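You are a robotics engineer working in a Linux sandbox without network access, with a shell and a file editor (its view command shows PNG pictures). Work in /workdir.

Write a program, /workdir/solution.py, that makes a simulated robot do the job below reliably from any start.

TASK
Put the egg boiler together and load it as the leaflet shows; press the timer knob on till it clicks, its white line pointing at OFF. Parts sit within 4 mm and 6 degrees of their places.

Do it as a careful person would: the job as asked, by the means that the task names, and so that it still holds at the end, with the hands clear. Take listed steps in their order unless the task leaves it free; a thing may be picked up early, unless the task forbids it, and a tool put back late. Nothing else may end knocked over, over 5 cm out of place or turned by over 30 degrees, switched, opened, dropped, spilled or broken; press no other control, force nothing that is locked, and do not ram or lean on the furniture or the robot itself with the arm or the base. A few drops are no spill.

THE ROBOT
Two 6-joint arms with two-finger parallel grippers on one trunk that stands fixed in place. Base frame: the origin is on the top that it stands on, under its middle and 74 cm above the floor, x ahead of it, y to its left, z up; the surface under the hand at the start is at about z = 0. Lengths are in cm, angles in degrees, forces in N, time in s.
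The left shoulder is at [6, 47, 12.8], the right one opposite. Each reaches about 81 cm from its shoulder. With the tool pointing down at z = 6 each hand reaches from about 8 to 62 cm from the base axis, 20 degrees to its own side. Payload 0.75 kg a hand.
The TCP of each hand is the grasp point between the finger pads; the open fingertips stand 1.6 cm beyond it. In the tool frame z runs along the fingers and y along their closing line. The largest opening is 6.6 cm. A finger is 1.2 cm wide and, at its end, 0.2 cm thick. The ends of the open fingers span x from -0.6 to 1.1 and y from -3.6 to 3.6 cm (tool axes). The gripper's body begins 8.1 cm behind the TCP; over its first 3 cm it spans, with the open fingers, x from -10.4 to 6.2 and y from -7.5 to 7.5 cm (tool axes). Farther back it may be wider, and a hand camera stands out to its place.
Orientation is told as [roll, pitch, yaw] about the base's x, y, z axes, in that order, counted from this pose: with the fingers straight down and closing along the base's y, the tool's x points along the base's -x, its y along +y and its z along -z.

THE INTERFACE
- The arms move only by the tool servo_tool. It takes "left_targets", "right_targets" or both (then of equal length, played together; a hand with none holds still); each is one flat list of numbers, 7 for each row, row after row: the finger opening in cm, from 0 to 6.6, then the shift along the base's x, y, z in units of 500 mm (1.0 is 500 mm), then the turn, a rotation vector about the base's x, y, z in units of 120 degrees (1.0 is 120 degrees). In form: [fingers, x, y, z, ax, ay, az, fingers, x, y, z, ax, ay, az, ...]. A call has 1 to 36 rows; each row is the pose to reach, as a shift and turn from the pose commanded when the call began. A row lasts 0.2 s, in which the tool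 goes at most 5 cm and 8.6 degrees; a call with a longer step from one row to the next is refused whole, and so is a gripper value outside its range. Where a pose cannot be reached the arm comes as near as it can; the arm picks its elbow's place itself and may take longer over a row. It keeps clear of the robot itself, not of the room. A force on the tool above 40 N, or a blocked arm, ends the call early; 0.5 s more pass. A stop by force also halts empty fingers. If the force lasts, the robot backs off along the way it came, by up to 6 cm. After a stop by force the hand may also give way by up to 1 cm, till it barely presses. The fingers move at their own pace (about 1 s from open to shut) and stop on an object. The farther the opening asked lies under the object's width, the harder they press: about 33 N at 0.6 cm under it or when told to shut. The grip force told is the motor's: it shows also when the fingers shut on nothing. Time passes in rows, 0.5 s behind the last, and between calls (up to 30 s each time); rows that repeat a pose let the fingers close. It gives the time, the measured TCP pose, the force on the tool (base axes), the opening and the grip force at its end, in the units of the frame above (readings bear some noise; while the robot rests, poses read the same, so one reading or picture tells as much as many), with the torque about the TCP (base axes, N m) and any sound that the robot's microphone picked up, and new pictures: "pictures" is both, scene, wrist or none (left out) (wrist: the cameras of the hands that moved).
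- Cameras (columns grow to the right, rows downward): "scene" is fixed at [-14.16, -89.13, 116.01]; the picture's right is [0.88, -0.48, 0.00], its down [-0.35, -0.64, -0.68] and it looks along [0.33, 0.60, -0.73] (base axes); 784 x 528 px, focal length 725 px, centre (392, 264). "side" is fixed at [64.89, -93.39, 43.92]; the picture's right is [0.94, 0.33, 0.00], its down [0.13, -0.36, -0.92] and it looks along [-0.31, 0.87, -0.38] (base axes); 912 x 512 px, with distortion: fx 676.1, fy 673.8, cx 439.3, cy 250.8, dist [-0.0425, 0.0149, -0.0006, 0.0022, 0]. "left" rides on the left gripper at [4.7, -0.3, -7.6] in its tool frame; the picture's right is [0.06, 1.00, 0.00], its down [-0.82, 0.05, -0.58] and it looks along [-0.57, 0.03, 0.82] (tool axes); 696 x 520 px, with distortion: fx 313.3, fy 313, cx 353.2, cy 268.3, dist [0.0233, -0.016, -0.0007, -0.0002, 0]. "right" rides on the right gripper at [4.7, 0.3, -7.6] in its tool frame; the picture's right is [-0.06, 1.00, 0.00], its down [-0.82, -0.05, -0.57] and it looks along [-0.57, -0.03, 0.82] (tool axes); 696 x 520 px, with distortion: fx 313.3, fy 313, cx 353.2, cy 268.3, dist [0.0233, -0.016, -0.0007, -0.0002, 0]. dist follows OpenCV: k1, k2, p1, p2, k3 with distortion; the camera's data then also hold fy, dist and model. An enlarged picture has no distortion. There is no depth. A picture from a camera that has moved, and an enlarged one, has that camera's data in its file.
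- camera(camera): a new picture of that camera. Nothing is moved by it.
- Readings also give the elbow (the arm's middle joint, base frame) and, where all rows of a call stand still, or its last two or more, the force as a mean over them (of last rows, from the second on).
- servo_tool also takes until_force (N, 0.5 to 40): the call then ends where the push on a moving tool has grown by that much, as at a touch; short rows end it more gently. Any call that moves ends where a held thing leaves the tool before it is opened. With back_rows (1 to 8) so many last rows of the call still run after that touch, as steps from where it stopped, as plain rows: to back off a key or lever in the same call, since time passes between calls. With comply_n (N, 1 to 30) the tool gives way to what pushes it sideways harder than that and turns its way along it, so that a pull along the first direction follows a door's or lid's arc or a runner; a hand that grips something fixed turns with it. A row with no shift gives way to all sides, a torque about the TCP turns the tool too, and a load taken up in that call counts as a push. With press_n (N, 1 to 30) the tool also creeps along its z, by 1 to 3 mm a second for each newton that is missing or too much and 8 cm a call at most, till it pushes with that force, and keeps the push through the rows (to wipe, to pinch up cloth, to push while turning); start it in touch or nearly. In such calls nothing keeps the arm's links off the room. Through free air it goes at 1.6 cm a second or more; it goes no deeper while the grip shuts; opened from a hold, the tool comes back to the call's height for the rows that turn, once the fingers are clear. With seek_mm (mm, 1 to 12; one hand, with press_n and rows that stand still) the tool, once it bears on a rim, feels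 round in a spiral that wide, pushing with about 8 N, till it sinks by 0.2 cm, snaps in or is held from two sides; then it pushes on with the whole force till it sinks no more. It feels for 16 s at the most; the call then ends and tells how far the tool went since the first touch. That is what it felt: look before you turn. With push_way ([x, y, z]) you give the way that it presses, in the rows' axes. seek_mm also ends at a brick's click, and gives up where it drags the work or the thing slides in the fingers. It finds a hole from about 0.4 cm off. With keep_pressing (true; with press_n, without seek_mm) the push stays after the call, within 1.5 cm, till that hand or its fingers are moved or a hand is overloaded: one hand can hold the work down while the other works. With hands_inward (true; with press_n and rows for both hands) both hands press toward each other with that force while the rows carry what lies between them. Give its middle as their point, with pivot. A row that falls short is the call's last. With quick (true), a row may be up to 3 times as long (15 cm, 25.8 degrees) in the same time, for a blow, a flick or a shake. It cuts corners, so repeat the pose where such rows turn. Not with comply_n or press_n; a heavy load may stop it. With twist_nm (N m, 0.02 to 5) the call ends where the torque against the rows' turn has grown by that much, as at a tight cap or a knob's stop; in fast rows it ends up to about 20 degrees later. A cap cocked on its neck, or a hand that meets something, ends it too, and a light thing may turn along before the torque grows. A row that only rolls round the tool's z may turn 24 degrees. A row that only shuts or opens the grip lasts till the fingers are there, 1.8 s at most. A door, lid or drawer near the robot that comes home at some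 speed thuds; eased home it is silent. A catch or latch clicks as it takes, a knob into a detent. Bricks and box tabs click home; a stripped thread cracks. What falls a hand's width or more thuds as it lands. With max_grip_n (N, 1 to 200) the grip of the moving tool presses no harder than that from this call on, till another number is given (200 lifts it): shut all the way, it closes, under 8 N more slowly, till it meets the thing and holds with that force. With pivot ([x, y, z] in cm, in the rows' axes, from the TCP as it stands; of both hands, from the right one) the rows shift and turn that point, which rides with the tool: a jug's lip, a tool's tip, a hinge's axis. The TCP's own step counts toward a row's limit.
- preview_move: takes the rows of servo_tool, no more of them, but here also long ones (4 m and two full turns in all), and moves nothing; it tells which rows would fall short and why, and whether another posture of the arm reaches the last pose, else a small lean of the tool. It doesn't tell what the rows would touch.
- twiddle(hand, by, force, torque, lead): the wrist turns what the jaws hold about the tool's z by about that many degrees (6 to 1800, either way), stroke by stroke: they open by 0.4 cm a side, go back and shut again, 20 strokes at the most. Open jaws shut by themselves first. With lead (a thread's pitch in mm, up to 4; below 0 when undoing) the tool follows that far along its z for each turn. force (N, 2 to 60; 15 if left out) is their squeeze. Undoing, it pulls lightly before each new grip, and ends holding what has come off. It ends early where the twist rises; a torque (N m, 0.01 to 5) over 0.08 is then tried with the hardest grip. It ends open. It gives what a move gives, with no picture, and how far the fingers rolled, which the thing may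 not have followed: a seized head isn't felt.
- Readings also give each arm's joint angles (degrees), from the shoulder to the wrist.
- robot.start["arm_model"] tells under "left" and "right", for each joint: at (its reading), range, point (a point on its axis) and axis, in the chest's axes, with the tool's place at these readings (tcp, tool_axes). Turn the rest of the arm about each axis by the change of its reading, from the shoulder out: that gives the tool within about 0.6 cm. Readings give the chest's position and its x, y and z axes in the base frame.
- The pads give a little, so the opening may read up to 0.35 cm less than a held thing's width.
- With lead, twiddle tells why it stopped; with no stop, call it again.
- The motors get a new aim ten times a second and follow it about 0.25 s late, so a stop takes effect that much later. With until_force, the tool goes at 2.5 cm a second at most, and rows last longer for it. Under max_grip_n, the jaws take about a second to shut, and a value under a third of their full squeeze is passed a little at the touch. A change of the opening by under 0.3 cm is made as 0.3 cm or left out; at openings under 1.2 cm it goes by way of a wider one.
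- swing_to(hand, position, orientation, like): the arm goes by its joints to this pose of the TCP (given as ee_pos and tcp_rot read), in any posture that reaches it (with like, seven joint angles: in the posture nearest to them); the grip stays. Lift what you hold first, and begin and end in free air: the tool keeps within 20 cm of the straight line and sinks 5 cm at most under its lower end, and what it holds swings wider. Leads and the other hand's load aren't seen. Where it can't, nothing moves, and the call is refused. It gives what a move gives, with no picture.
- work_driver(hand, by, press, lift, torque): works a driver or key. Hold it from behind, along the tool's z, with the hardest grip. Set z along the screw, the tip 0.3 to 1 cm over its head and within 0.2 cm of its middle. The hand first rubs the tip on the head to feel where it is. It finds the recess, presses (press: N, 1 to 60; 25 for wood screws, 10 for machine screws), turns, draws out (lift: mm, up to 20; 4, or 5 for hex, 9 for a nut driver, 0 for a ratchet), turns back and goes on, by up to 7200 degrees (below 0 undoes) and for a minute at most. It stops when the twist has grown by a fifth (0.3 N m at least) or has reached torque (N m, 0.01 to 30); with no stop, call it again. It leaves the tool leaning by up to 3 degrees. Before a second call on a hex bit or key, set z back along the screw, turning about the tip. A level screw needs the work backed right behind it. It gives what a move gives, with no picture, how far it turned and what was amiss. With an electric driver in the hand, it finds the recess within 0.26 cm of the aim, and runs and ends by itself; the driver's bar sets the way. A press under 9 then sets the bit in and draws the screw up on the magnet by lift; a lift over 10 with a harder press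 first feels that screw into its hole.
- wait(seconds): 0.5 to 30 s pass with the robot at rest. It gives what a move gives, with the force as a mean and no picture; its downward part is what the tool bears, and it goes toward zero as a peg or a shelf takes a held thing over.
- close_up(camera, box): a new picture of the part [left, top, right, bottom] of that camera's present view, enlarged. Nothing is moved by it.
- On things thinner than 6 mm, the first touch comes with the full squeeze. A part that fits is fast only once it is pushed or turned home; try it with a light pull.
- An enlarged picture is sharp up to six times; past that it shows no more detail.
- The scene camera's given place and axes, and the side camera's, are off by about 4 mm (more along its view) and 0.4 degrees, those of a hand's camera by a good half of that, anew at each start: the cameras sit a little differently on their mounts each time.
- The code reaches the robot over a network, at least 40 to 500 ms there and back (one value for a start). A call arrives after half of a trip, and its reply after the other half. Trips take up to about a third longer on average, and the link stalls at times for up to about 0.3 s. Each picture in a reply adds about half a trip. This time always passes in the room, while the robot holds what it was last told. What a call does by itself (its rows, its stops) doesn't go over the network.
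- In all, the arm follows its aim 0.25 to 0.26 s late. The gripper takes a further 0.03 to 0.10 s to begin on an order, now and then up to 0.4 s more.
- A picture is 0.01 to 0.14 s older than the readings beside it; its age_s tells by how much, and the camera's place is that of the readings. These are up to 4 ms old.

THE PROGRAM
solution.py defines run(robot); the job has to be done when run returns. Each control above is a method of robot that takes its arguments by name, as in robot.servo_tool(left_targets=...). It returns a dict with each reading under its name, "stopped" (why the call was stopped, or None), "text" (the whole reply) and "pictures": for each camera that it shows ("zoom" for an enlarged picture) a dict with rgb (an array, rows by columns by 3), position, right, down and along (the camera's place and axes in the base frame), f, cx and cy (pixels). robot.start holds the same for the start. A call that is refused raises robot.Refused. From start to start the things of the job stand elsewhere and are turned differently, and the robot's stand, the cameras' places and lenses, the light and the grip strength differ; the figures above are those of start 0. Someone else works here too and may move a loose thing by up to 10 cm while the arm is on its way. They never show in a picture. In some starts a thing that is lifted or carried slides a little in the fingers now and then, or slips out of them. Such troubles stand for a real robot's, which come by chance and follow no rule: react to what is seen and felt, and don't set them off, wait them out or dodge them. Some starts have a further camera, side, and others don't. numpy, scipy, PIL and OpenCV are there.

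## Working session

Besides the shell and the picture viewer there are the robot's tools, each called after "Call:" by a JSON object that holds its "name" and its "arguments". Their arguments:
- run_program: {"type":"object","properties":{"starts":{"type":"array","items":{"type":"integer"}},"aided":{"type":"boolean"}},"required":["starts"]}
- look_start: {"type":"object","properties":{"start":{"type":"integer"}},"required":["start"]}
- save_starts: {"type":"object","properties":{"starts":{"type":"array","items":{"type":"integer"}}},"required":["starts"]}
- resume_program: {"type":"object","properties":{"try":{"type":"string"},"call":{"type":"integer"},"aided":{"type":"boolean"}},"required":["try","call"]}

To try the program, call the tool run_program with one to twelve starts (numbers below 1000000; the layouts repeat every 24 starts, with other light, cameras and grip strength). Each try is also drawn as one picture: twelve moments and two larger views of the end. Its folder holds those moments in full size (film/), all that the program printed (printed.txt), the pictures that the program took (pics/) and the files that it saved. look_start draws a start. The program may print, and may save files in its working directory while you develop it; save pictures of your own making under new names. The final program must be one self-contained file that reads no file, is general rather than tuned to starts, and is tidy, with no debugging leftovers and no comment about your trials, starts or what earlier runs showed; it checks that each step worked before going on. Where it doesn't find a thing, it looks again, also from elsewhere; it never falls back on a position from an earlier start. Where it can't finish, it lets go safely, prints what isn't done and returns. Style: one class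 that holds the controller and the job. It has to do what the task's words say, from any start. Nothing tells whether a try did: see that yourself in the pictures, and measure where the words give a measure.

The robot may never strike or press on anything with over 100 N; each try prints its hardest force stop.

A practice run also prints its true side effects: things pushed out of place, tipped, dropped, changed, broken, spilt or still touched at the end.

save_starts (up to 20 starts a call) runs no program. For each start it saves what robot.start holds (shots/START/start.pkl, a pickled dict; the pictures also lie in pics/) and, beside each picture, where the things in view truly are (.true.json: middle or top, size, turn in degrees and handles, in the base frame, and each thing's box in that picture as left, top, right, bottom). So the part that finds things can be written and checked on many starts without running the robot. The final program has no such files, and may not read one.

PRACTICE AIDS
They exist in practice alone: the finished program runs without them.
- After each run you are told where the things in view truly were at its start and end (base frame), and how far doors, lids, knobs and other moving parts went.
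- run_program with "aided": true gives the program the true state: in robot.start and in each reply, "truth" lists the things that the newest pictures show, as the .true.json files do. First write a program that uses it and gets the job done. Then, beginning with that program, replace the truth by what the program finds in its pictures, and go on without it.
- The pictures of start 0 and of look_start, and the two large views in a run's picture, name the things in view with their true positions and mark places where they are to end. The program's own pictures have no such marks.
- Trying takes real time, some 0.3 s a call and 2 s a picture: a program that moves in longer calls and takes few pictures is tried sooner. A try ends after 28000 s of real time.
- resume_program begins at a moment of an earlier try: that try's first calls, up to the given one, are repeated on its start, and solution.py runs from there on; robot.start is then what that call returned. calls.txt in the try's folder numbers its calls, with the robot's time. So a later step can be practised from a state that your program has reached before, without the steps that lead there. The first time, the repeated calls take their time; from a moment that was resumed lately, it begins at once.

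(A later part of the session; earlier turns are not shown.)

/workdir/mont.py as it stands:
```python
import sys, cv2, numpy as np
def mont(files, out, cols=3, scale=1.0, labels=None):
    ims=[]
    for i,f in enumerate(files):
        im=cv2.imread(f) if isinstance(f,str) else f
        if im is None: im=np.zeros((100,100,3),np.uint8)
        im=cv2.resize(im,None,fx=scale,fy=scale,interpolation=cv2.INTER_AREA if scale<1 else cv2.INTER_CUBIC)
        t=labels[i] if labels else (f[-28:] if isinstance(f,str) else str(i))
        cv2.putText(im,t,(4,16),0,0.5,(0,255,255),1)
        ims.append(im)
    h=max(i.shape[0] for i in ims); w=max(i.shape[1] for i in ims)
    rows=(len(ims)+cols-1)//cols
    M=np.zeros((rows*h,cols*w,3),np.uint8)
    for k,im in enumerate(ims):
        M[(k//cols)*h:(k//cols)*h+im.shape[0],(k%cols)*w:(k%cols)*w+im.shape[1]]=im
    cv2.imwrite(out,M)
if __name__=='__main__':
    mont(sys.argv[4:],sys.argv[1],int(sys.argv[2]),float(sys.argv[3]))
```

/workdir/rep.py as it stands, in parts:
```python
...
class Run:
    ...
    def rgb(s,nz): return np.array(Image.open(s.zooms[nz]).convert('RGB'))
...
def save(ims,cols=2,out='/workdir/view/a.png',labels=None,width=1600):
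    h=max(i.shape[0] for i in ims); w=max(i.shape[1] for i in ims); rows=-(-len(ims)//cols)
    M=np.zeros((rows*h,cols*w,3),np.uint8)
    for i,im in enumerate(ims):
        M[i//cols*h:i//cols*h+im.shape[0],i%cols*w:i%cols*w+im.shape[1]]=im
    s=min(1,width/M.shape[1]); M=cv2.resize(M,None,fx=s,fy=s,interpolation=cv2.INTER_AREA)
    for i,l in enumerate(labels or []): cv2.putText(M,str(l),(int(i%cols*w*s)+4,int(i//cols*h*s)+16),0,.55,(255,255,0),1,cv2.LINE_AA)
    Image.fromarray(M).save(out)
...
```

View /workdir/start0/pics/000_scene.png

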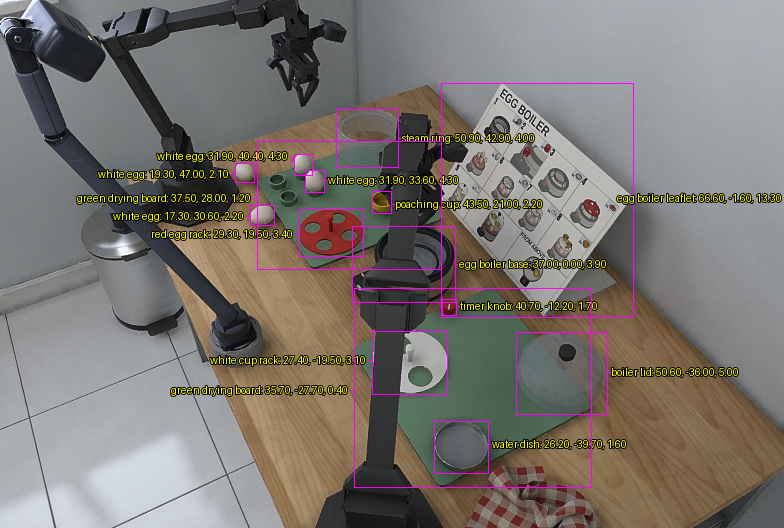

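```bash
cd /workdir; cut -c1-220 runs/009_start12/printed.txt | head -230
```

```text
[1 z-1] travel left [25.98 43.   27.79] q [-11. -17.  95.  -1. 102.  -0.] miss [ 0.1   0.17 -0.45] 2.6s
[2 z-1] travel right [ 25.98 -43.    27.79] q [ 10. -17.  94.   1. 102.  -1.] miss [ 0.04  0.02 -0.83] 3.6s
[3 z-1] travel left [27.23 22.2  29.64] q [-49.  13.  64.  -0. 113.   1.] miss [-0.05  0.09  0.23] 2.8s
[4 z0] fingers left True 0.89 [-0.01 -0.06 -0.21] [-0.04 -0.06  0.08]
[5 z1] find left  egg rack True [0.94, 0.07, 0.08, 0.29] err [ 0.08 -0.03 -0.05] tilt 0.0/0 yaw -2.1
[6 z2] find left  egg rack True [0.9, 0.9] err [ 0.35 -0.07  0.05] tilt 0.1/0 yaw -2.2
[6 z2] find left  cup rack True [0.58, 0.26, 0.17, 0.23] err [10.06 17.1   0.57] tilt 0.1/0 yaw -43.2
[7 z3] find left  cup rack False [0.32, 0.35] 
[7 z3] find left  base True [0.87, 0.14, 0.8, 0.17] err [-0.71 -0.7  -0.  ] tilt 0.0/0 yaw 2.7
[8 z4] find left  base True [0.58, 0.73] err [-0.45 -1.55 -0.  ] tilt 0.0/0 yaw 26.1
[8 z4] find left  knob True [0.71, 0.34, 0.21, 0.23] err [-1.41 -1.44 -0.11] tilt 0.0/0 yaw -126.5
[9 z5] find left  knob True [0.88, 0.9] err [-0.85 -2.67 -1.12] tilt 0.2/0 yaw 0.6
[9 z5] find left  egg 1 True [0.85, 0.86, 0.79, 0.78, 0.88, 0.88, None, None] err [1.   0.39 0.22] tilt 2.0/0
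[10 z6] find left  egg 1 True [0.87, 0.87, 0.35, 0.52] err [ 0.93  0.46 -0.16] tilt 0.1/0
[10 z6] find left  egg 2 True [0.85, 0.86, 0.78, 0.78, None, None, 0.32, 0.33] err [ 1.32 -0.04 -0.58] tilt 1.3/0
[11 z7] find left  egg 2 True [0.81, 0.81, 0.69, 0.81] err [ 1.1   0.01 -0.71] tilt 137.3/0
[11 z7] find left  egg 3 True [0.79, 0.79, None, None, 0.36, 0.41, 0.41, 0.43] err [ 1.54 -0.1  -0.59] tilt 1.2/0
[12 z8] find left  egg 3 True [0.75, 0.65, 0.75, 0.75] err [ 1.4  -0.01 -0.74] tilt 121.6/0
[12 z8] find left  egg 4 False [None, None, 0.25, 0.38, 0.19, 0.16, 0.46, 0.43] 
[12 z8] find left  cup 1 True [0.9, 0.81, 0.27, 0.2] err [ 0.38 -0.98 -0.18] tilt 0.0/0
[13 z9] find left  cup 1 True [0.92] err [ 0.38 -0.84 -0.58] tilt 0.2/0
[13 z9] find left  cup 2 True [0.82, 0.29, 0.19, 0.27] err [ 0.36 -1.29 -0.13] tilt 0.0/0
[14 z10] find left  cup 2 True [0.92] err [ 0.36 -1.14 -0.49] tilt 0.4/0
[15 z10] travel left [25.29 39.1  29.33] q [-15.  -8.  88.  -9. 114. -34.] miss [0.12 0.03 0.03] 17.5s
[16 z11] track left  egg rack True [0.91] err [ 0.18 -0.41  0.18] tilt 0.1/0 yaw -1.0
[16 z11] track left  egg 1 True [0.86] err [ 0.46 -0.2   0.1 ] tilt 0.8/0
[16 z11] track left  egg 2 False [0.43] err [ 0.66 -0.13 -0.61] tilt 137.1/0
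[16 z11] track left  egg 3 False [0.47] err [ 0.86 -0.03 -0.58] tilt 121.5/0
[16 z11] find left  egg 4 True [0.88, 0.88, 0.18, 0.19, 0.23, 0.28, 0.26, 0.35] err [ 0.66 -0.18  0.01] tilt 1.7/0
[17 z12] find left  egg 4 True [0.87, 0.87, 0.0, 0.24] err [ 0.69 -0.18  0.12] tilt 0.8/0
[17 z12] find left  ring True [0.48, 0.1, 0.1, 0.11] err [ 1.06 -0.79  0.08] tilt 2.1/4
[18 z13] find left  ring True [0.37] err [ 0.84 -0.82  0.34] tilt 3.0/4
[19 z13] travel left [43.76 40.69 28.97] q [ -9.  18.  60.  -1. 104.  53.] miss [-0.17 -0.16  0.38] 7.3s
[20 z14] track left  egg rack True [0.85] err [ 0.08 -0.34  0.19] tilt 0.1/0 yaw -0.5
[20 z14] track left  base True [0.68] err [ 0.15 -1.71  0.  ] tilt 0.0/0 yaw 28.5
[20 z14] track left  knob False [0] err [ 0.52 -2.04 -1.14] tilt 0.2/0 yaw 3.2
[20 z14] track left  egg 1 True [0.71] err [ 0.08 -0.22  0.13] tilt 1.0/0
[20 z14] track left  egg 2 False [0.47] err [ 0.25 -0.03 -0.71] tilt 137.1/0
[20 z14] track left  egg 3 True [0.5] err [ 0.37  0.17 -0.78] tilt 121.3/0
[20 z14] track left  ring True [0.59] err [ 0.3  -0.44 -0.02] tilt 3.3/4
[20 z14] track left  cup 1 False [0.5] err [ 0.16 -0.45 -0.64] tilt 0.2/0
[20 z14] track left  cup 2 True [0.67] err [ 0.34 -0.04 -0.15] tilt 0.2/0
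[20 z14] find left  dish False [0.18, 0.2, 0.21, 0.31] 
[21 z14] travel left [36.36 22.7  27.61] q [-38.  11.  72.   1.  88.   4.] miss [-0.25 -0.2   0.61] 4.1s
[22 z15] track left  egg rack True [0.89] err [ 0.23 -0.11  0.11] tilt 0.2/0 yaw 0.3
[22 z15] track left  base True [0.73] err [ 0.71 -1.46  0.  ] tilt 0.0/0 yaw 29.7
[22 z15] track left  ring True [0.46] err [ 0.43 -0.13 -0.12] tilt 3.7/4
[22 z15] track left  cup 1 True [0.58] err [ 0.66 -0.15 -0.71] tilt 0.2/0
[22 z15] track left  cup 2 True [0.54] err [ 0.53  0.01 -0.21] tilt 0.2/0
[22 z15] find left  cup rack False [0.08, 0.15, 0.28, 0.37] 
[23 z15] travel left [27.89  7.25 27.62] q [-63.  24.  53.   4.  94. -16.] miss [ 0.03 -0.1   0.2 ] 3.8s
[24 z16] track left  egg rack True [0.92] err [ 0.37 -0.05  0.11] tilt 0.2/0 yaw 0.4
[24 z16] track left  base True [0.81] err [ 0.87 -1.47 -0.  ] tilt 0.0/0 yaw 31.2
[24 z16] track left  cup 1 True [0.88] err [ 0.83  0.49 -0.42] tilt 0.2/0
[24 z16] track left  cup 2 True [0.8] err [ 0.98  0.54 -0.29] tilt 0.3/0
[24 z16] find left  dish False [0.32, 0.15, 0.21, None] 
[24 z16] find left  lid False [0.81, 0.26, 0.28, 0.22] 
[25 z16] travel left [25.98 43.   27.79] q [-13. -18.  96.  -0. 102.   3.] miss [ 0.27  0.2  -0.59] 4.8s
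[26 z16] travel right [ 27.18 -22.21  29.62] q [ 49.  13.  64.  -0. 113.  -1.] miss [-0.15  0.06  0.24] 2.8s
[27 z17] fingers right True 0.87 [ 0.   -0.09  0.26] [-0.06 -0.01  0.16]
[28 z18] track right egg rack True [0.82] err [0.65 0.14 0.08] tilt 0.3/0 yaw 0.9
[28 z18] track right base True [0.8] err [ 1.29 -1.18 -0.  ] tilt 0.0/0 yaw 32.2
[28 z18] track right ring False [0.21] err [ 0.52  0.58 -0.09] tilt 3.7/4
[28 z18] track right cup 1 True [0.81] err [ 0.77  0.28 -0.29] tilt 0.1/0
[28 z18] track right cup 2 True [0.73] err [ 0.9   0.43 -0.27] tilt 0.3/0
[28 z18] find right cup rack True [0.84, None, 0.2, 0.16] err [ 0.82 -0.18  0.66] tilt 0.2/0 yaw 0.6
[29 z19] find right cup rack True [0.69, 0.69] err [ 0.82 -0.2   0.44] tilt 0.1/0 yaw -1.2
[29 z19] find right dish False [0.19, 0.11, 0.47, 0.13] 
[29 z19] find right lid False [0.74, 0.29, 0.16, 0.22] 
[30 z19] travel right [ 25.42 -38.93  29.76] q [ 16.  -8.  87.  10. 115.  37.] miss [ 0.04 -0.15 -0.17] 6.2s
[31 z20] track right cup rack True [0.71] err [ 0.61 -0.28  0.51] tilt 0.3/0 yaw -1.1
[31 z20] find right dish False [0.55, 0.14, 0.13, 0.15] 
[31 z20] find right lid True [0.67, 0.15, 0.18, 0.18] err [ 0.57 -0.17  0.36] tilt 3.7/4
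[32 z21] find right lid True [0.71] err [ 0.62 -0.17  0.36] tilt 3.4/4
[33 z21] travel right [ 43.59 -40.6   29.42] q [  9.  18.  59.   3. 105. -50.] miss [-0.07  0.11  0.32] 5.2s
[34 z22] track right cup rack True [0.72] err [ 0.43 -0.33  0.54] tilt 0.3/0 yaw -1.1
[34 z22] track right base True [0.66] err [ 1.08 -1.32 -0.01] tilt 0.0/0 yaw 32.0
[34 z22] track right knob False [0.35] err [ 1.74 -1.24 -1.14] tilt 0.2/0 yaw 3.8
[34 z22] track right ring False [0.17] err [ 0.53  0.36 -0.08] tilt 3.6/4
[34 z22] track right cup 2 True [0.74] err [ 0.76  0.22 -0.3 ] tilt 0.3/0
[34 z22] track right lid True [0.7] err [ 0.3  -0.41  0.14] tilt 3.7/4
[35 z22] travel right [ 36.21 -22.59  28.08] q [38. 12. 70.  1. 90.  1.] miss [-0.31  0.28  0.59] 3.3s
[36 z23] track right cup rack True [0.82] err [ 0.51 -0.29  0.29] tilt 0.7/0 yaw -1.2
[36 z23] track right base True [0.69] err [ 1.04 -1.32 -0.01] tilt 0.1/0 yaw 31.8
[36 z23] track right knob True [0.81] err [ 0.91 -0.21 -0.29] tilt 0.0/0 yaw 5.0
[36 z23] track right lid True [0.74] err [ 0.29 -0.48  0.31] tilt 3.5/4
[36 z23] find right dish False [0.37, 0.12, 0.24, 0.15] 
[37 z23] travel right [27.7  -7.12 28.09] q [63. 26. 51. -2. 96. 20.] miss [0.03 0.04 0.02] 3.0s
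[38 z24] track right egg rack True [0.85] err [0.48 0.05 0.08] tilt 0.2/0 yaw 0.4
[38 z24] track right cup rack True [0.89] err [ 0.46 -0.31  0.23] tilt 0.6/0 yaw -1.3
[38 z24] track right base True [0.75] err [ 1.   -1.38 -0.01] tilt 0.1/0 yaw 32.1
[38 z24] track right knob True [0.77] err [ 0.79 -0.25 -0.23] tilt 0.1/0 yaw 5.0
[38 z24] track right ring False [0.23] err [ 0.54  0.2  -0.07] tilt 3.6/4
[38 z24] track right cup 1 True [0.81] err [ 0.58  0.04 -0.25] tilt 0.0/0
[38 z24] track right cup 2 True [0.77] err [ 0.68  0.07 -0.23] tilt 0.3/0
[39 z24] travel right [ 25.98 -43.    27.79] q [ 11. -18.  96.   2. 103.   1.] miss [ 0.42 -0.03 -0.56] 4.1s
[39 z24] MISSING dish
[39 z24] INSTALL knob call 39 clock 71.1
[39 z24] ROUTE knob right z [ 0.06  0.05 -1.  ] y [-0.61  0.79  0.  ]  [ 52.1  -17.55   1.64]
[40 z24] travel right [ 51.95 -17.67   8.87] q [32. 49. 50.  3. 78. -5.] miss [0.43 0.23 0.73] 4.0s
[41 z25] track right knob True [0.91] err [ 0.65 -0.31 -0.22] tilt 0.1/0 yaw 0.5
[42 z25] glide (0.3,) [0.05] left [-0.02  0.   -0.07] [-0.39  0.77  0.1 ] F [2.5, 0.4, 3.7]
[43 z26] track right knob True [0.91] err [ 0.62 -0.33 -0.16] tilt 0.2/0 yaw 0.4
[47 z26] glide (0.12,) [0.43 0.36 0.14 0.11] left [-0.02 -0.01  0.22] [ 0.08  0.14 -0.17] F [-1.9, -0.2, -3.0]
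[48 z26] fingers (0, 200) 2.7 25.8
[49 z26] glide (1,) [0.41] left [0.1  0.05 0.76] [ 0.54 -0.97 -0.04] F [-1.0, 1.0, -6.2]
[50 z27] track right knob True [0.91] err [ 0.6  -0.27 -0.14] tilt 0.4/1 yaw 0.2
[50 z27]   in hand: shift [-0.05 -0.03 -0.26] turn [-0.07 -0.89  0.47] | knob in base [-0.67 22.34  2.94] turn [-0.25 -0.3  -2.89]
[51 z27] travel right [29.69 -6.19  7.25] q [ 32.  65.   0.   2. 121.   0.] miss [-21.    12.17 -11.54] 2.5s
[52 z28] track right base True [0.69] err [ 0.96 -1.49 -0.01] tilt 0.1/0 yaw 32.1
[52 z28] track right knob True [0.92] err [ 0.55 -0.34 -0.23] tilt 8.5/9 yaw -0.1
[52 z28]   in hand: shift [-0.05 -0.03 -0.25] turn [-0.07 -0.74  0.46] | knob in base [ 1.05 22.26 16.76] turn [-0.62 -8.47 -3.16]
[57 z28] glide (0.1, 4, 0.6) [0.73 0.41 0.12 0.15] left [0.12 0.05 0.09] [ 0.22 -0.1   0.47] F [5.5, 7.8, -0.5]
[58 z29] track right base True [0.64] err [ 0.97 -1.48 -0.  ] tilt 0.0/0 yaw 32.1
[58 z29] track right knob True [0.91] err [ 0.68 -0.03 -0.41] tilt 0.6/1 yaw -0.3
[58 z29]   in hand: shift [-0.06 -0.03 -0.24] turn [-0.16 -0.64  0.5 ] | knob in base [10.65 -0.18  3.99] turn [ 0.03 -0.59 -0.4 ]
[59 z29] glide (0.1, 1, 0.6) [0.04] left [ 0.02  0.01 -0.07] [ 0.    0.39 -0.05] F [0.9, 1.9, 3.2]
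[60 z29] FOLLOW True None ["right joints allow a turn about the tool's z of: [150.0, -200.0]"]
[61 z30] track right base True [0.62] err [ 0.97 -1.48 -0.  ] tilt 0.1/0 yaw 32.1
[61 z30] track right knob True [0.9] err [ 0.65 -0.1  -0.33] tilt 0.8/0 yaw -0.6
[61 z30]   in hand: shift [-0.06 -0.03 -0.25] turn [-0.2  -0.55  0.52] | knob in base [10.54 -0.02  1.68] turn [-0.11  0.75  0.36]
[62 z30] fingers (4,) 3.82 0.0
[64 z30] glide (1,) [1.57 0.15] left [ 0.13 -0.09 -0.01] [ 0.07  0.02 -0.2 ] F [0.4, 1.0, -5.4]
[65 z30] fingers (6.6,) 6.6 0.1
[66 z31] track right base True [0.69] err [ 0.97 -1.47 -0.  ] tilt 0.0/0 yaw 32.0
[66 z31] track right knob False [0.12] err [-0.08  0.66  2.7 ] tilt 0.0/90 yaw 75.0
[66 z31]   placed: knob in base [10.6  0.   3.2] turn [-0. -0.  0.]
[66 z31] INSTALL dish call 66 clock 116.3
[66 z31] ROUTE dish right z [ 0.  0. -1.] y [-0.67  0.74  0.  ]  [ 27.3 -36.9   1.6]
[67 z31] travel right [ 24.52 -33.28   9.4 ] q [ 36.  -8. 123.   3.  65.  -5.] miss [-0.02 -0.34 -1.15] 7.8s
[68 z32] track right dish True [0.55] err [ 0.26 -0.29 -0.02] tilt 0.0/0
[69 z32] glide (0.3,) [0.2] left [ 0.11  0.07 -0.32] [-0.82  0.25 -0.56] F [-0.9, 2.5, 3.8]
[70 z33] track right dish True [0.56] err [ 0.27 -0.29 -0.  ] tilt 0.1/0
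[72 z33] glide (0.12,) [0.34 0.1 ] left [0.   0.1  0.06] [ 0.08 -0.3   0.25] F [-0.1, -1.7, -5.1]
[73 z33] fingers (0, 200) 0.23 26.3
[74 z33] glide (1,) [0.15] left [0.08 0.09 0.03] [ 0.24 -0.06  0.2 ] F [0.6, -0.8, -6.0]
[75 z34] track right dish True [0.65] err [ 0.32 -0.35  0.02] tilt 0.2/0
[75 z34]   in hand: shift [-0.01  0.09 -0.09] turn [-0.2  -0.54  1.08] | dish in base [30.56 23.71  3.81] turn [0.08 0.2 ]
[76 z34] travel right [33.67  0.55 11.51] q [ 59.  57.  31.   2.  94. -27.] miss [-0.24 -0.01  1.22] 4.7s
[77 z35] track right base True [0.67] err [ 0.98 -1.45 -0.  ] tilt 0.0/0 yaw 32.0
[77 z35] track right dish False [0.11] err [ 0.4  -0.2   0.12] tilt 1.1/1
[77 z35]   in hand: shift [-0.01  0.09 -0.09] turn [-0.22 -0.57  1.08] | dish in base [-0.12  0.    7.62] turn [-1.1  -0.23]
[81 z35] glide (0.1, 4, 0.6) [0.3  0.29 0.19 0.14] left [ 0.08 -0.11  0.01] [-0.47 -0.23  0.34] F [10.4, 19.3, -0.5]
[82 z36] track right base True [0.69] err [ 0.98 -1.45 -0.  ] tilt 0.0/0 yaw 32.0
[82 z36] track right dish False [0.09] err [ 0.47 -0.24  0.1 ] tilt 0.5/1
[82 z36]   in hand: shift [-0.01  0.09 -0.09] turn [-0.23 -0.59  1.07] | dish in base [ 0.02 -0.2   4.71] turn [0.01 0.58]
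[83 z36] glide (0.1, 1, 0.6) [0.07] left [ 0.05 -0.03 -0.05] [-0.34  0.07  0.18] F [1.3, 2.7, 0.2]
[84 z37] track right base True [0.68] err [ 0.98 -1.45 -0.  ] tilt 0.1/0 yaw 32.0
[84 z37] track right dish False [0.08] err [ 0.43 -0.18  0.05] tilt 0.3/0
[84 z37]   in hand: shift [-0.01  0.09 -0.09] turn [-0.23 -0.6   1.08] | dish in base [ 0.06 -0.05  4.06] turn [0.23 0.3 ]
[85 z37] fingers (0.6,) 0.7 0.1
[86 z37] glide (1,) [0.21] left [-0.13 -0.15 -0.13] [-0.08  0.05 -0.04] F [-2.5, -4.1, -5.6]
[87 z37] fingers (6.6,) 6.6 0.1
[88 z38] track right base True [0.62] err [ 0.97 -1.45 -0.  ] tilt 0.1/0 yaw 32.0
[88 z38] track right dish False [0.05] err [ 0.5  -0.18 -0.  ] tilt 0.1/0
[88 z38]   placed: dish in base [ 0. -0.  4.] turn [-0. -0.]
[88 z38] INSTALL egg rack call 88 clock 150.2
[88 z38] ROUTE egg rack left z [ 0.06 -0.16 -0.98] y [0.94 0.35 0.  ]  [29.96 19.16  3.47]
[89 z38] travel right [ 25.98 -43.    27.79] q [ 13. -17.  93.   1. 104.   2.] miss [ 0.15 -0.42 -1.56] 4.6s
[90 z38] travel left [29.65 19.99 12.47] q [-46.   8. 104.  -5.  59.  28.] miss [ 0.12 -0.14  0.2 ] 3.4s
[91 z39] track left  egg rack True [0.86] err [ 0.42 -0.03  0.14] tilt 0.2/0 yaw 0.2
[94 z39] glide (0.3,) [0.32 0.41 0.05] left [-0.    0.01  0.1 ] [-0.13  0.18  0.01] F [-0.7, 0.1, -5.4]
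[95 z40] track left  egg rack True [0.84] err [ 0.4  -0.03  0.13] tilt 0.1/0 yaw 0.3
[96 z40] glide (0.12,) [0.1] left [-0.07 -0.04 -0.11] [-0.03  0.04 -0.12] F [0.8, -1.3, 4.4]
[97 z40] fingers (0, 200) 1.46 25.9
[98 z40] glide (1,) [0.19] left [0.11 0.01 0.23] [-0.01 -0.32  0.36] F [0.1, 0.2, -6.4]
[99 z41] track left  egg rack True [0.9] err [ 0.35 -0.07  0.09] tilt 0.2/0 yaw -0.2
[99 z41]   in hand: shift [-0.01 -0.   -0.03] turn [-0.24 -0.11 -0.03] | egg rack in base [ -4.52 -20.45   3.7 ] turn [ -0.29   0.13 143.81]
[100 z41] travel left [38.21 -0.16 15.67] q [-57.  53.  30.   5.  89. -20.] miss [-0.22  0.13  0.55] 3.7s
[101 z42] track left  base False [0.41] err [ 0.97 -1.45 -0.  ] tilt 0.0/0 yaw 32.0
[101 z42] track left  egg rack True [0.86] err [ 0.35 -0.03  0.15] tilt 1.2/2 yaw 0.1
[101 z42]   in hand: shift [-0.02  0.02 -0.02] turn [-0.04  0.06 -0.06] | egg rack in base [-0.22  0.17  9.45] turn [  -1.47   -1.18 -179.86]
[105 z42] glide (0.1, 4, 0.6) [0.29 0.19 0.26 0.18] left [ 0.11 -0.02  0.23] [-0.31 -0.2   0.23] F [6.3, -8.9, -2.1]
[106 z43] track left  base False [0.36] err [ 0.97 -1.45 -0.  ] tilt 0.0/0 yaw 32.0
[106 z43] track left  egg rack True [0.78] err [ 0.28 -0.08  0.18] tilt 0.7/1 yaw 0.2
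[106 z43]   in hand: shift [-0.01  0.03 -0.04] turn [ 0.51 -0.72 -0.63] | egg rack in base [ 0.11 -0.04  7.98] turn [   0.5     0.93 -179.76]
[107 z43] glide (0.1, 1, 0.6) [0.37] left [ 0.18 -0.17 -0.58] [0.39 0.05 0.23] F [4.2, -8.6, 7.6]
[108 z44] track left  base False [0.39] err [ 0.97 -1.45 -0.  ] tilt 0.0/0 yaw 32.0
[108 z44] track left  egg rack False [0.22] err [ 0.21 -0.03  0.18] tilt 0.4/3 yaw -0.3
[108 z44]   in hand: shift [-0.01  0.03 -0.04] turn [ 0.51 -0.72 -0.63] | egg rack in base [ 0.07 -0.21  7.58] turn [ -0.29  -0.54 179.77]
[109 z44] fingers (4,) 3.95 0.0
[110 z44] glide (1,) [0.48] left [-0.05 -0.11  0.91] [-0.85 -0.61 -0.13] F [1.0, 0.5, -5.2]
[111 z44] fingers (6.6,) 6.55 0.2
[112 z45] track left  base False [0.44] err [ 0.97 -1.45 -0.  ] tilt 0.0/0 yaw 32.0
[112 z45] track left  egg rack True [0.74] err [ 0.33 -0.04  0.06] tilt 0.2/0 yaw -0.2
[112 z45]   placed: egg rack in base [ 0.04 -0.08  7.06] turn [ -0.25  -0.04 179.9 ]
[112 z45] INSTALL egg 2 call 112 clock 184.4
Traceback (most recent call last):
  File "/workdir/dev.py", line 107, in go
    try: (main or cls.run)(job)
         ~~~~~~~~~~~~~~~~~^^^^^
  File "/workdir/core.py", line 984, in run
    self.assemble()
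    ~~~~~~~~~~~~~^^
  File "/workdir/core.py", line 978, in assemble
    self.install(self.next_part())
    ~~~~~~~~~~~~^^^^^^^^^^^^^^^^^^
  File "/workdir/dev.py", line 97, in install
    s.log('INSTALL',name,'call',n,'clock',s.reading['clock']); return super().install(name)
                                                                      ~~~~~~~~~~~~~~~^^^^^^
  File "/workdir/core.py", line 961, in install
    hand, grasp, stop = self.route(name)
                        ~~~~~~~~~~^^^^^^
  File "/workdir/dev.py", line 78, in route
    r=super().route(name); A=s.pose(name)@r[1]; s.grasp=r[1]; s.log('ROUTE',name,r[0],'z',A[:3,2],'y',A[:3,1],'stop' if r[2] is not None else '',s.middle(name)); return r
  File "/workdir/core.py", line 883, in route
    raise RuntimeError(f"no grasp brings the {name} to its place")
RuntimeError: no grasp brings the egg 2 to its place
offsets {'left': array([ 0.17,  0.44, -0.71, -0.15, -0.23, -2.69]), 'right': array([ 0.35, -0.07, -0.05, -1.9 , -0.8 , -0.96])}
real 220 s {'servo_tool': 146, 'close_up': 42}
                                                                                                                                                                                                                            
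```

View /workdir/runs/009_start12/film.png

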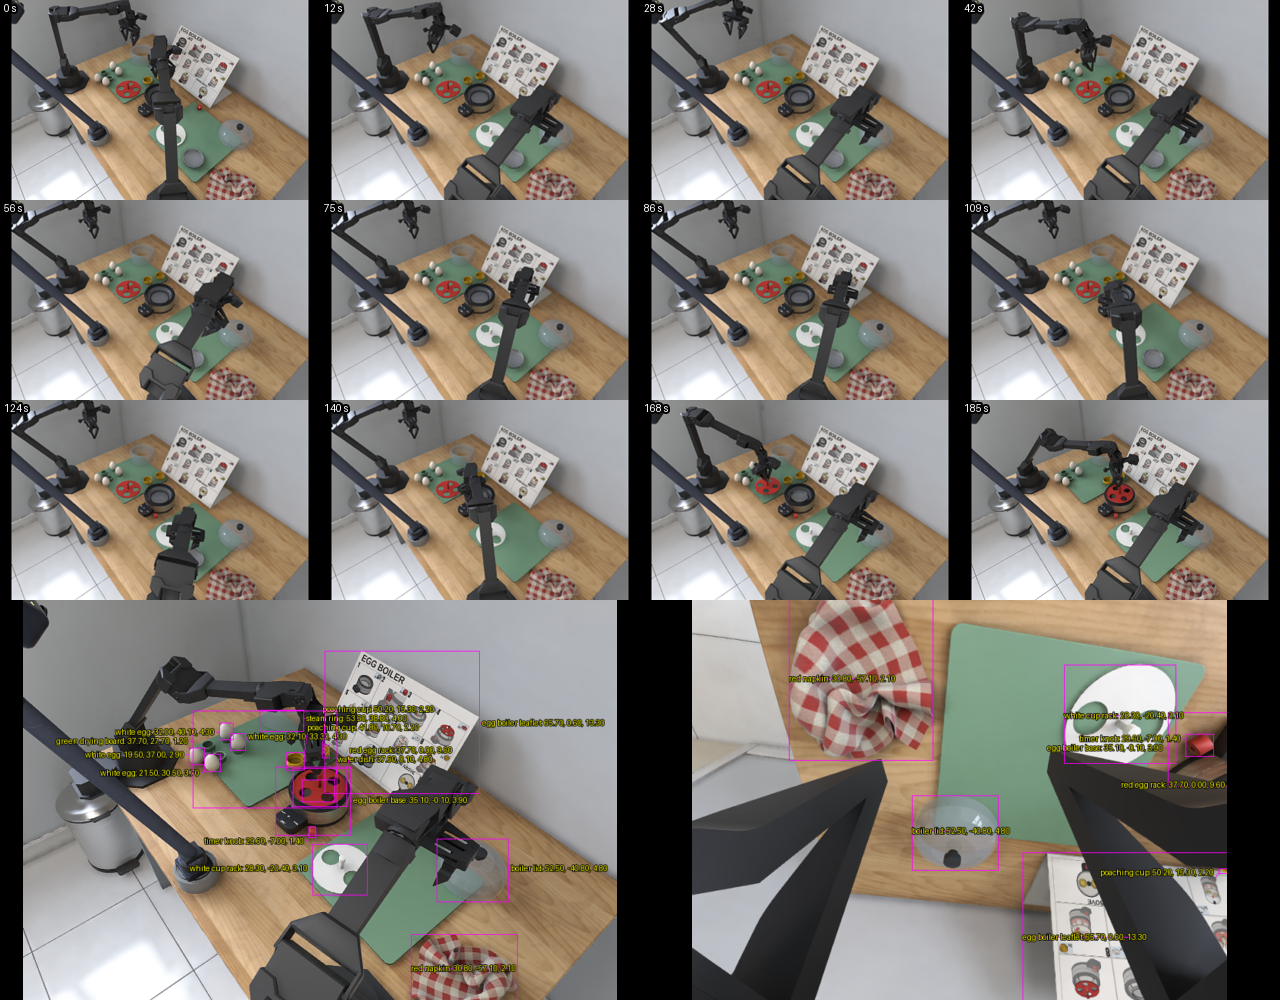

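```bash
cd /workdir; cat > /tmp/a.py <<'E'
from rep import *
R=Run(9)
save([R.rgb(n) for n in (20,32,34,35,38,28,13,21,45)],3,labels=[20,32,34,35,38,28,13,21,45],width=1800)
E
PYTHONPATH=/workdir python3 /tmp/a.py; cat e2.py | head -40; head -c 3000 runs/010_start12/printed.txt
```

```text
from dev import *
def main(j):
    h='right'; j.park('left'); j.keep=False
    q=np.radians([59,52,38,2,85,-25]); j.travel(h,j.chain(h,q)[-1]@along(2,-4)); 
    cmd=j.joints[h].copy(); q0=cmd.copy()
    def step(d,n=2,lab=''):
        nonlocal cmd
        A=j.chain(h,cmd)[-1]; cmd=cmd+np.radians(d); B=j.chain(h,cmd)[-1]
        row=[6.6,*((B-A)[:3,3]/50),*(turn_of(B@inv(A))/(120*DEG))]
        j.note(j.robot.servo_tool(right_targets=row*n)); print(lab,np.degrees(cmd-q0),np.degrees(j.joints[h]-q0))
    for k in range(3): step(np.zeros(6),lab='null')
    for ax in (4,2,0):
        for s in [.15]*6+[0,0]+[-.15]*10+[0]: step(np.eye(6)[ax]*s,lab='j%d'%ax)
[1 z-1] travel left [25.98 43.   27.79] q [-11. -17.  95.  -1. 102.   1.] miss [ 0.1   0.08 -0.48] 2.6s
[2 z-1] travel right [34.09  0.86 15.72] q [ 58.  53.  29.   4.  94. -25.] miss [0.11 0.19 0.28] 4.2s
null [0. 0. 0. 0. 0. 0.] [ 0.01  0.01  0.01 -0.   -0.01  0.01]
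null [0. 0. 0. 0. 0. 0.] [ 0.02 -0.02  0.1  -0.   -0.08  0.02]
null [0. 0. 0. 0. 0. 0.] [ 0.05  0.1  -0.12 -0.05  0.1   0.05]
j4 [0.   0.   0.   0.   0.15 0.  ] [ 0.06  0.07  0.33 -0.08 -0.21 -0.07]
j4 [0.  0.  0.  0.  0.3 0. ] [ 0.07  0.04  0.42 -0.09 -0.28 -0.06]
j4 [0.   0.   0.   0.   0.45 0.  ] [ 0.06  0.07  0.74  0.2  -0.26 -0.16]
j4 [0.  0.  0.  0.  0.6 0. ] [ 0.08  0.11  0.72  0.15 -0.2  -0.14]
j4 [0.   0.   0.   0.   0.75 0.  ] [ 0.09  0.02  0.58  0.12  0.57 -0.2 ]
j4 [0.  0.  0.  0.  0.9 0. ] [ 0.09  0.05  0.53  0.12  0.37 -0.21]
j4 [0.  0.  0.  0.  0.9 0. ] [ 0.09  0.02  0.62  0.12  0.3  -0.21]
j4 [0.  0.  0.  0.  0.9 0. ] [ 0.11  0.09  0.53  0.08  0.43 -0.19]
j4 [0.   0.   0.   0.   0.75 0.  ] [ 0.1   0.15  0.42  0.12  0.6  -0.18]
j4 [0.  0.  0.  0.  0.6 0. ] [ 0.1   0.04  0.59  0.08  0.62 -0.19]
j4 [0.   0.   0.   0.   0.45 0.  ] [ 0.1   0.25  0.05  0.13  0.87 -0.17]
j4 [0.  0.  0.  0.  0.3 0. ] [ 0.14  0.05  0.78  0.11 -0.33 -0.19]
j4 [0.   0.   0.   0.   0.15 0.  ] [ 0.14  0.05  0.81  0.11 -0.35 -0.2 ]
j4 [0. 0. 0. 0. 0. 0.] [ 0.14  0.21  0.13  0.11  0.38 -0.16]
j4 [ 0.    0.    0.    0.   -0.15  0.  ] [ 0.13  0.21  0.52  0.19 -0.64 -0.2 ]
j4 [ 0.   0.   0.   0.  -0.3  0. ] [ 0.13  0.16  0.61  0.19 -0.68 -0.2 ]
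j4 [ 0.    0.    0.    0.   -0.45  0.  ] [ 0.13  0.13  0.67  0.05 -0.88 -0.22]
j4 [ 0.   0.   0.   0.  -0.6  0. ] [ 0.13  0.16  0.71 -0.04 -0.99 -0.23]
j4 [ 0.   0.   0.   0.  -0.6  0. ] [ 0.15  0.18  0.68 -0.04 -0.98 -0.21]
j2 [ 0.    0.    0.15  0.   -0.6   0.  ] [ 0.15  0.18  0.68 -0.04 -0.98 -0.21]
j2 [ 0.   0.   0.3  0.  -0.6  0. ] [ 0.17  0.17  1.41 -0.05 -1.49 -0.14]
j2 [ 0.    0.    0.45  0.   -0.6   0.  ] [ 0.16  0.14  1.48  0.15 -1.2  -0.42]
j2 [ 0.   0.   0.6  0.  -0.6  0. ] [ 0.16  0.16  1.63  0.11 -1.5  -0.45]
j2 [ 0.    0.    0.75  0.   -0.6   0.  ] [ 0.17  0.1   1.77 -0.07 -1.44 -0.44]
j2 [ 0.   0.   0.9  0.  -0.6  0. ] [ 0.15  0.21  2.03  0.11 -1.49 -0.46]
j2 [ 0.   0.   0.9  0.  -0.6  0. ] [ 0.15  0.2   2.06  0.11 -1.52 -0.47]
j2 [ 0.   0.   0.9  0.  -0.6  0. ] [ 0.16  0.15  2.14  0.11 -1.56 -0.46]
j2 [ 0.    0.    0.75  0.   -0.6   0.  ] [ 0.15  0.02  2.36  0.12 -1.42 -0.46]
j2 [ 0.   0.   0.6  0.  -0.6  0. ] [ 0.14  0.09  1.9   0.16 -1.12 -0.46]
j2 [ 0.    0.    0.45  0.   -0.6   0.  ] [ 0.15  0.14  1.51  0.07 -0.82 -0.42]
j2 [ 0.   0.   0.3  0.  -0.6  0. ] [ 0.16  0.08  1.05  0.2  -0.79 -0.39]
j2 [ 0.    0.    0.15  0.   -0.6   0.  ] [ 0.14  0.15  0.85 -0.03 -0.89 -0.42]
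j2 [ 0.   0.   0.   0.  -0.6  0. ] [ 0.17  0.2   0.26 -0.03 -0.57 -0.37]
j2 [ 0.    0.   -0.15  0.   -0.6   0.  ] [ 0.17  0.19  0.22  0.06 -0.48 -0.36]
j2 [ 0.   0.  -0.3  0.  -0.6  0. ] [ 0.17  0.11  0.37  0.14 -1.17 -0.38]
j2 [ 0.    0.   -0.45  0.   -0.6   0.  ] [ 0.18  0Traceback (most recent call last):
  File "/tmp/a.py", line 1, in <module>
    from rep import *
  File "/workdir/rep.py", line 4, in <module>
    from core import *
  File "/workdir/core.py", line 11, in <module>
    import cv2
ModuleNotFoundError: No module named 'cv2'
```

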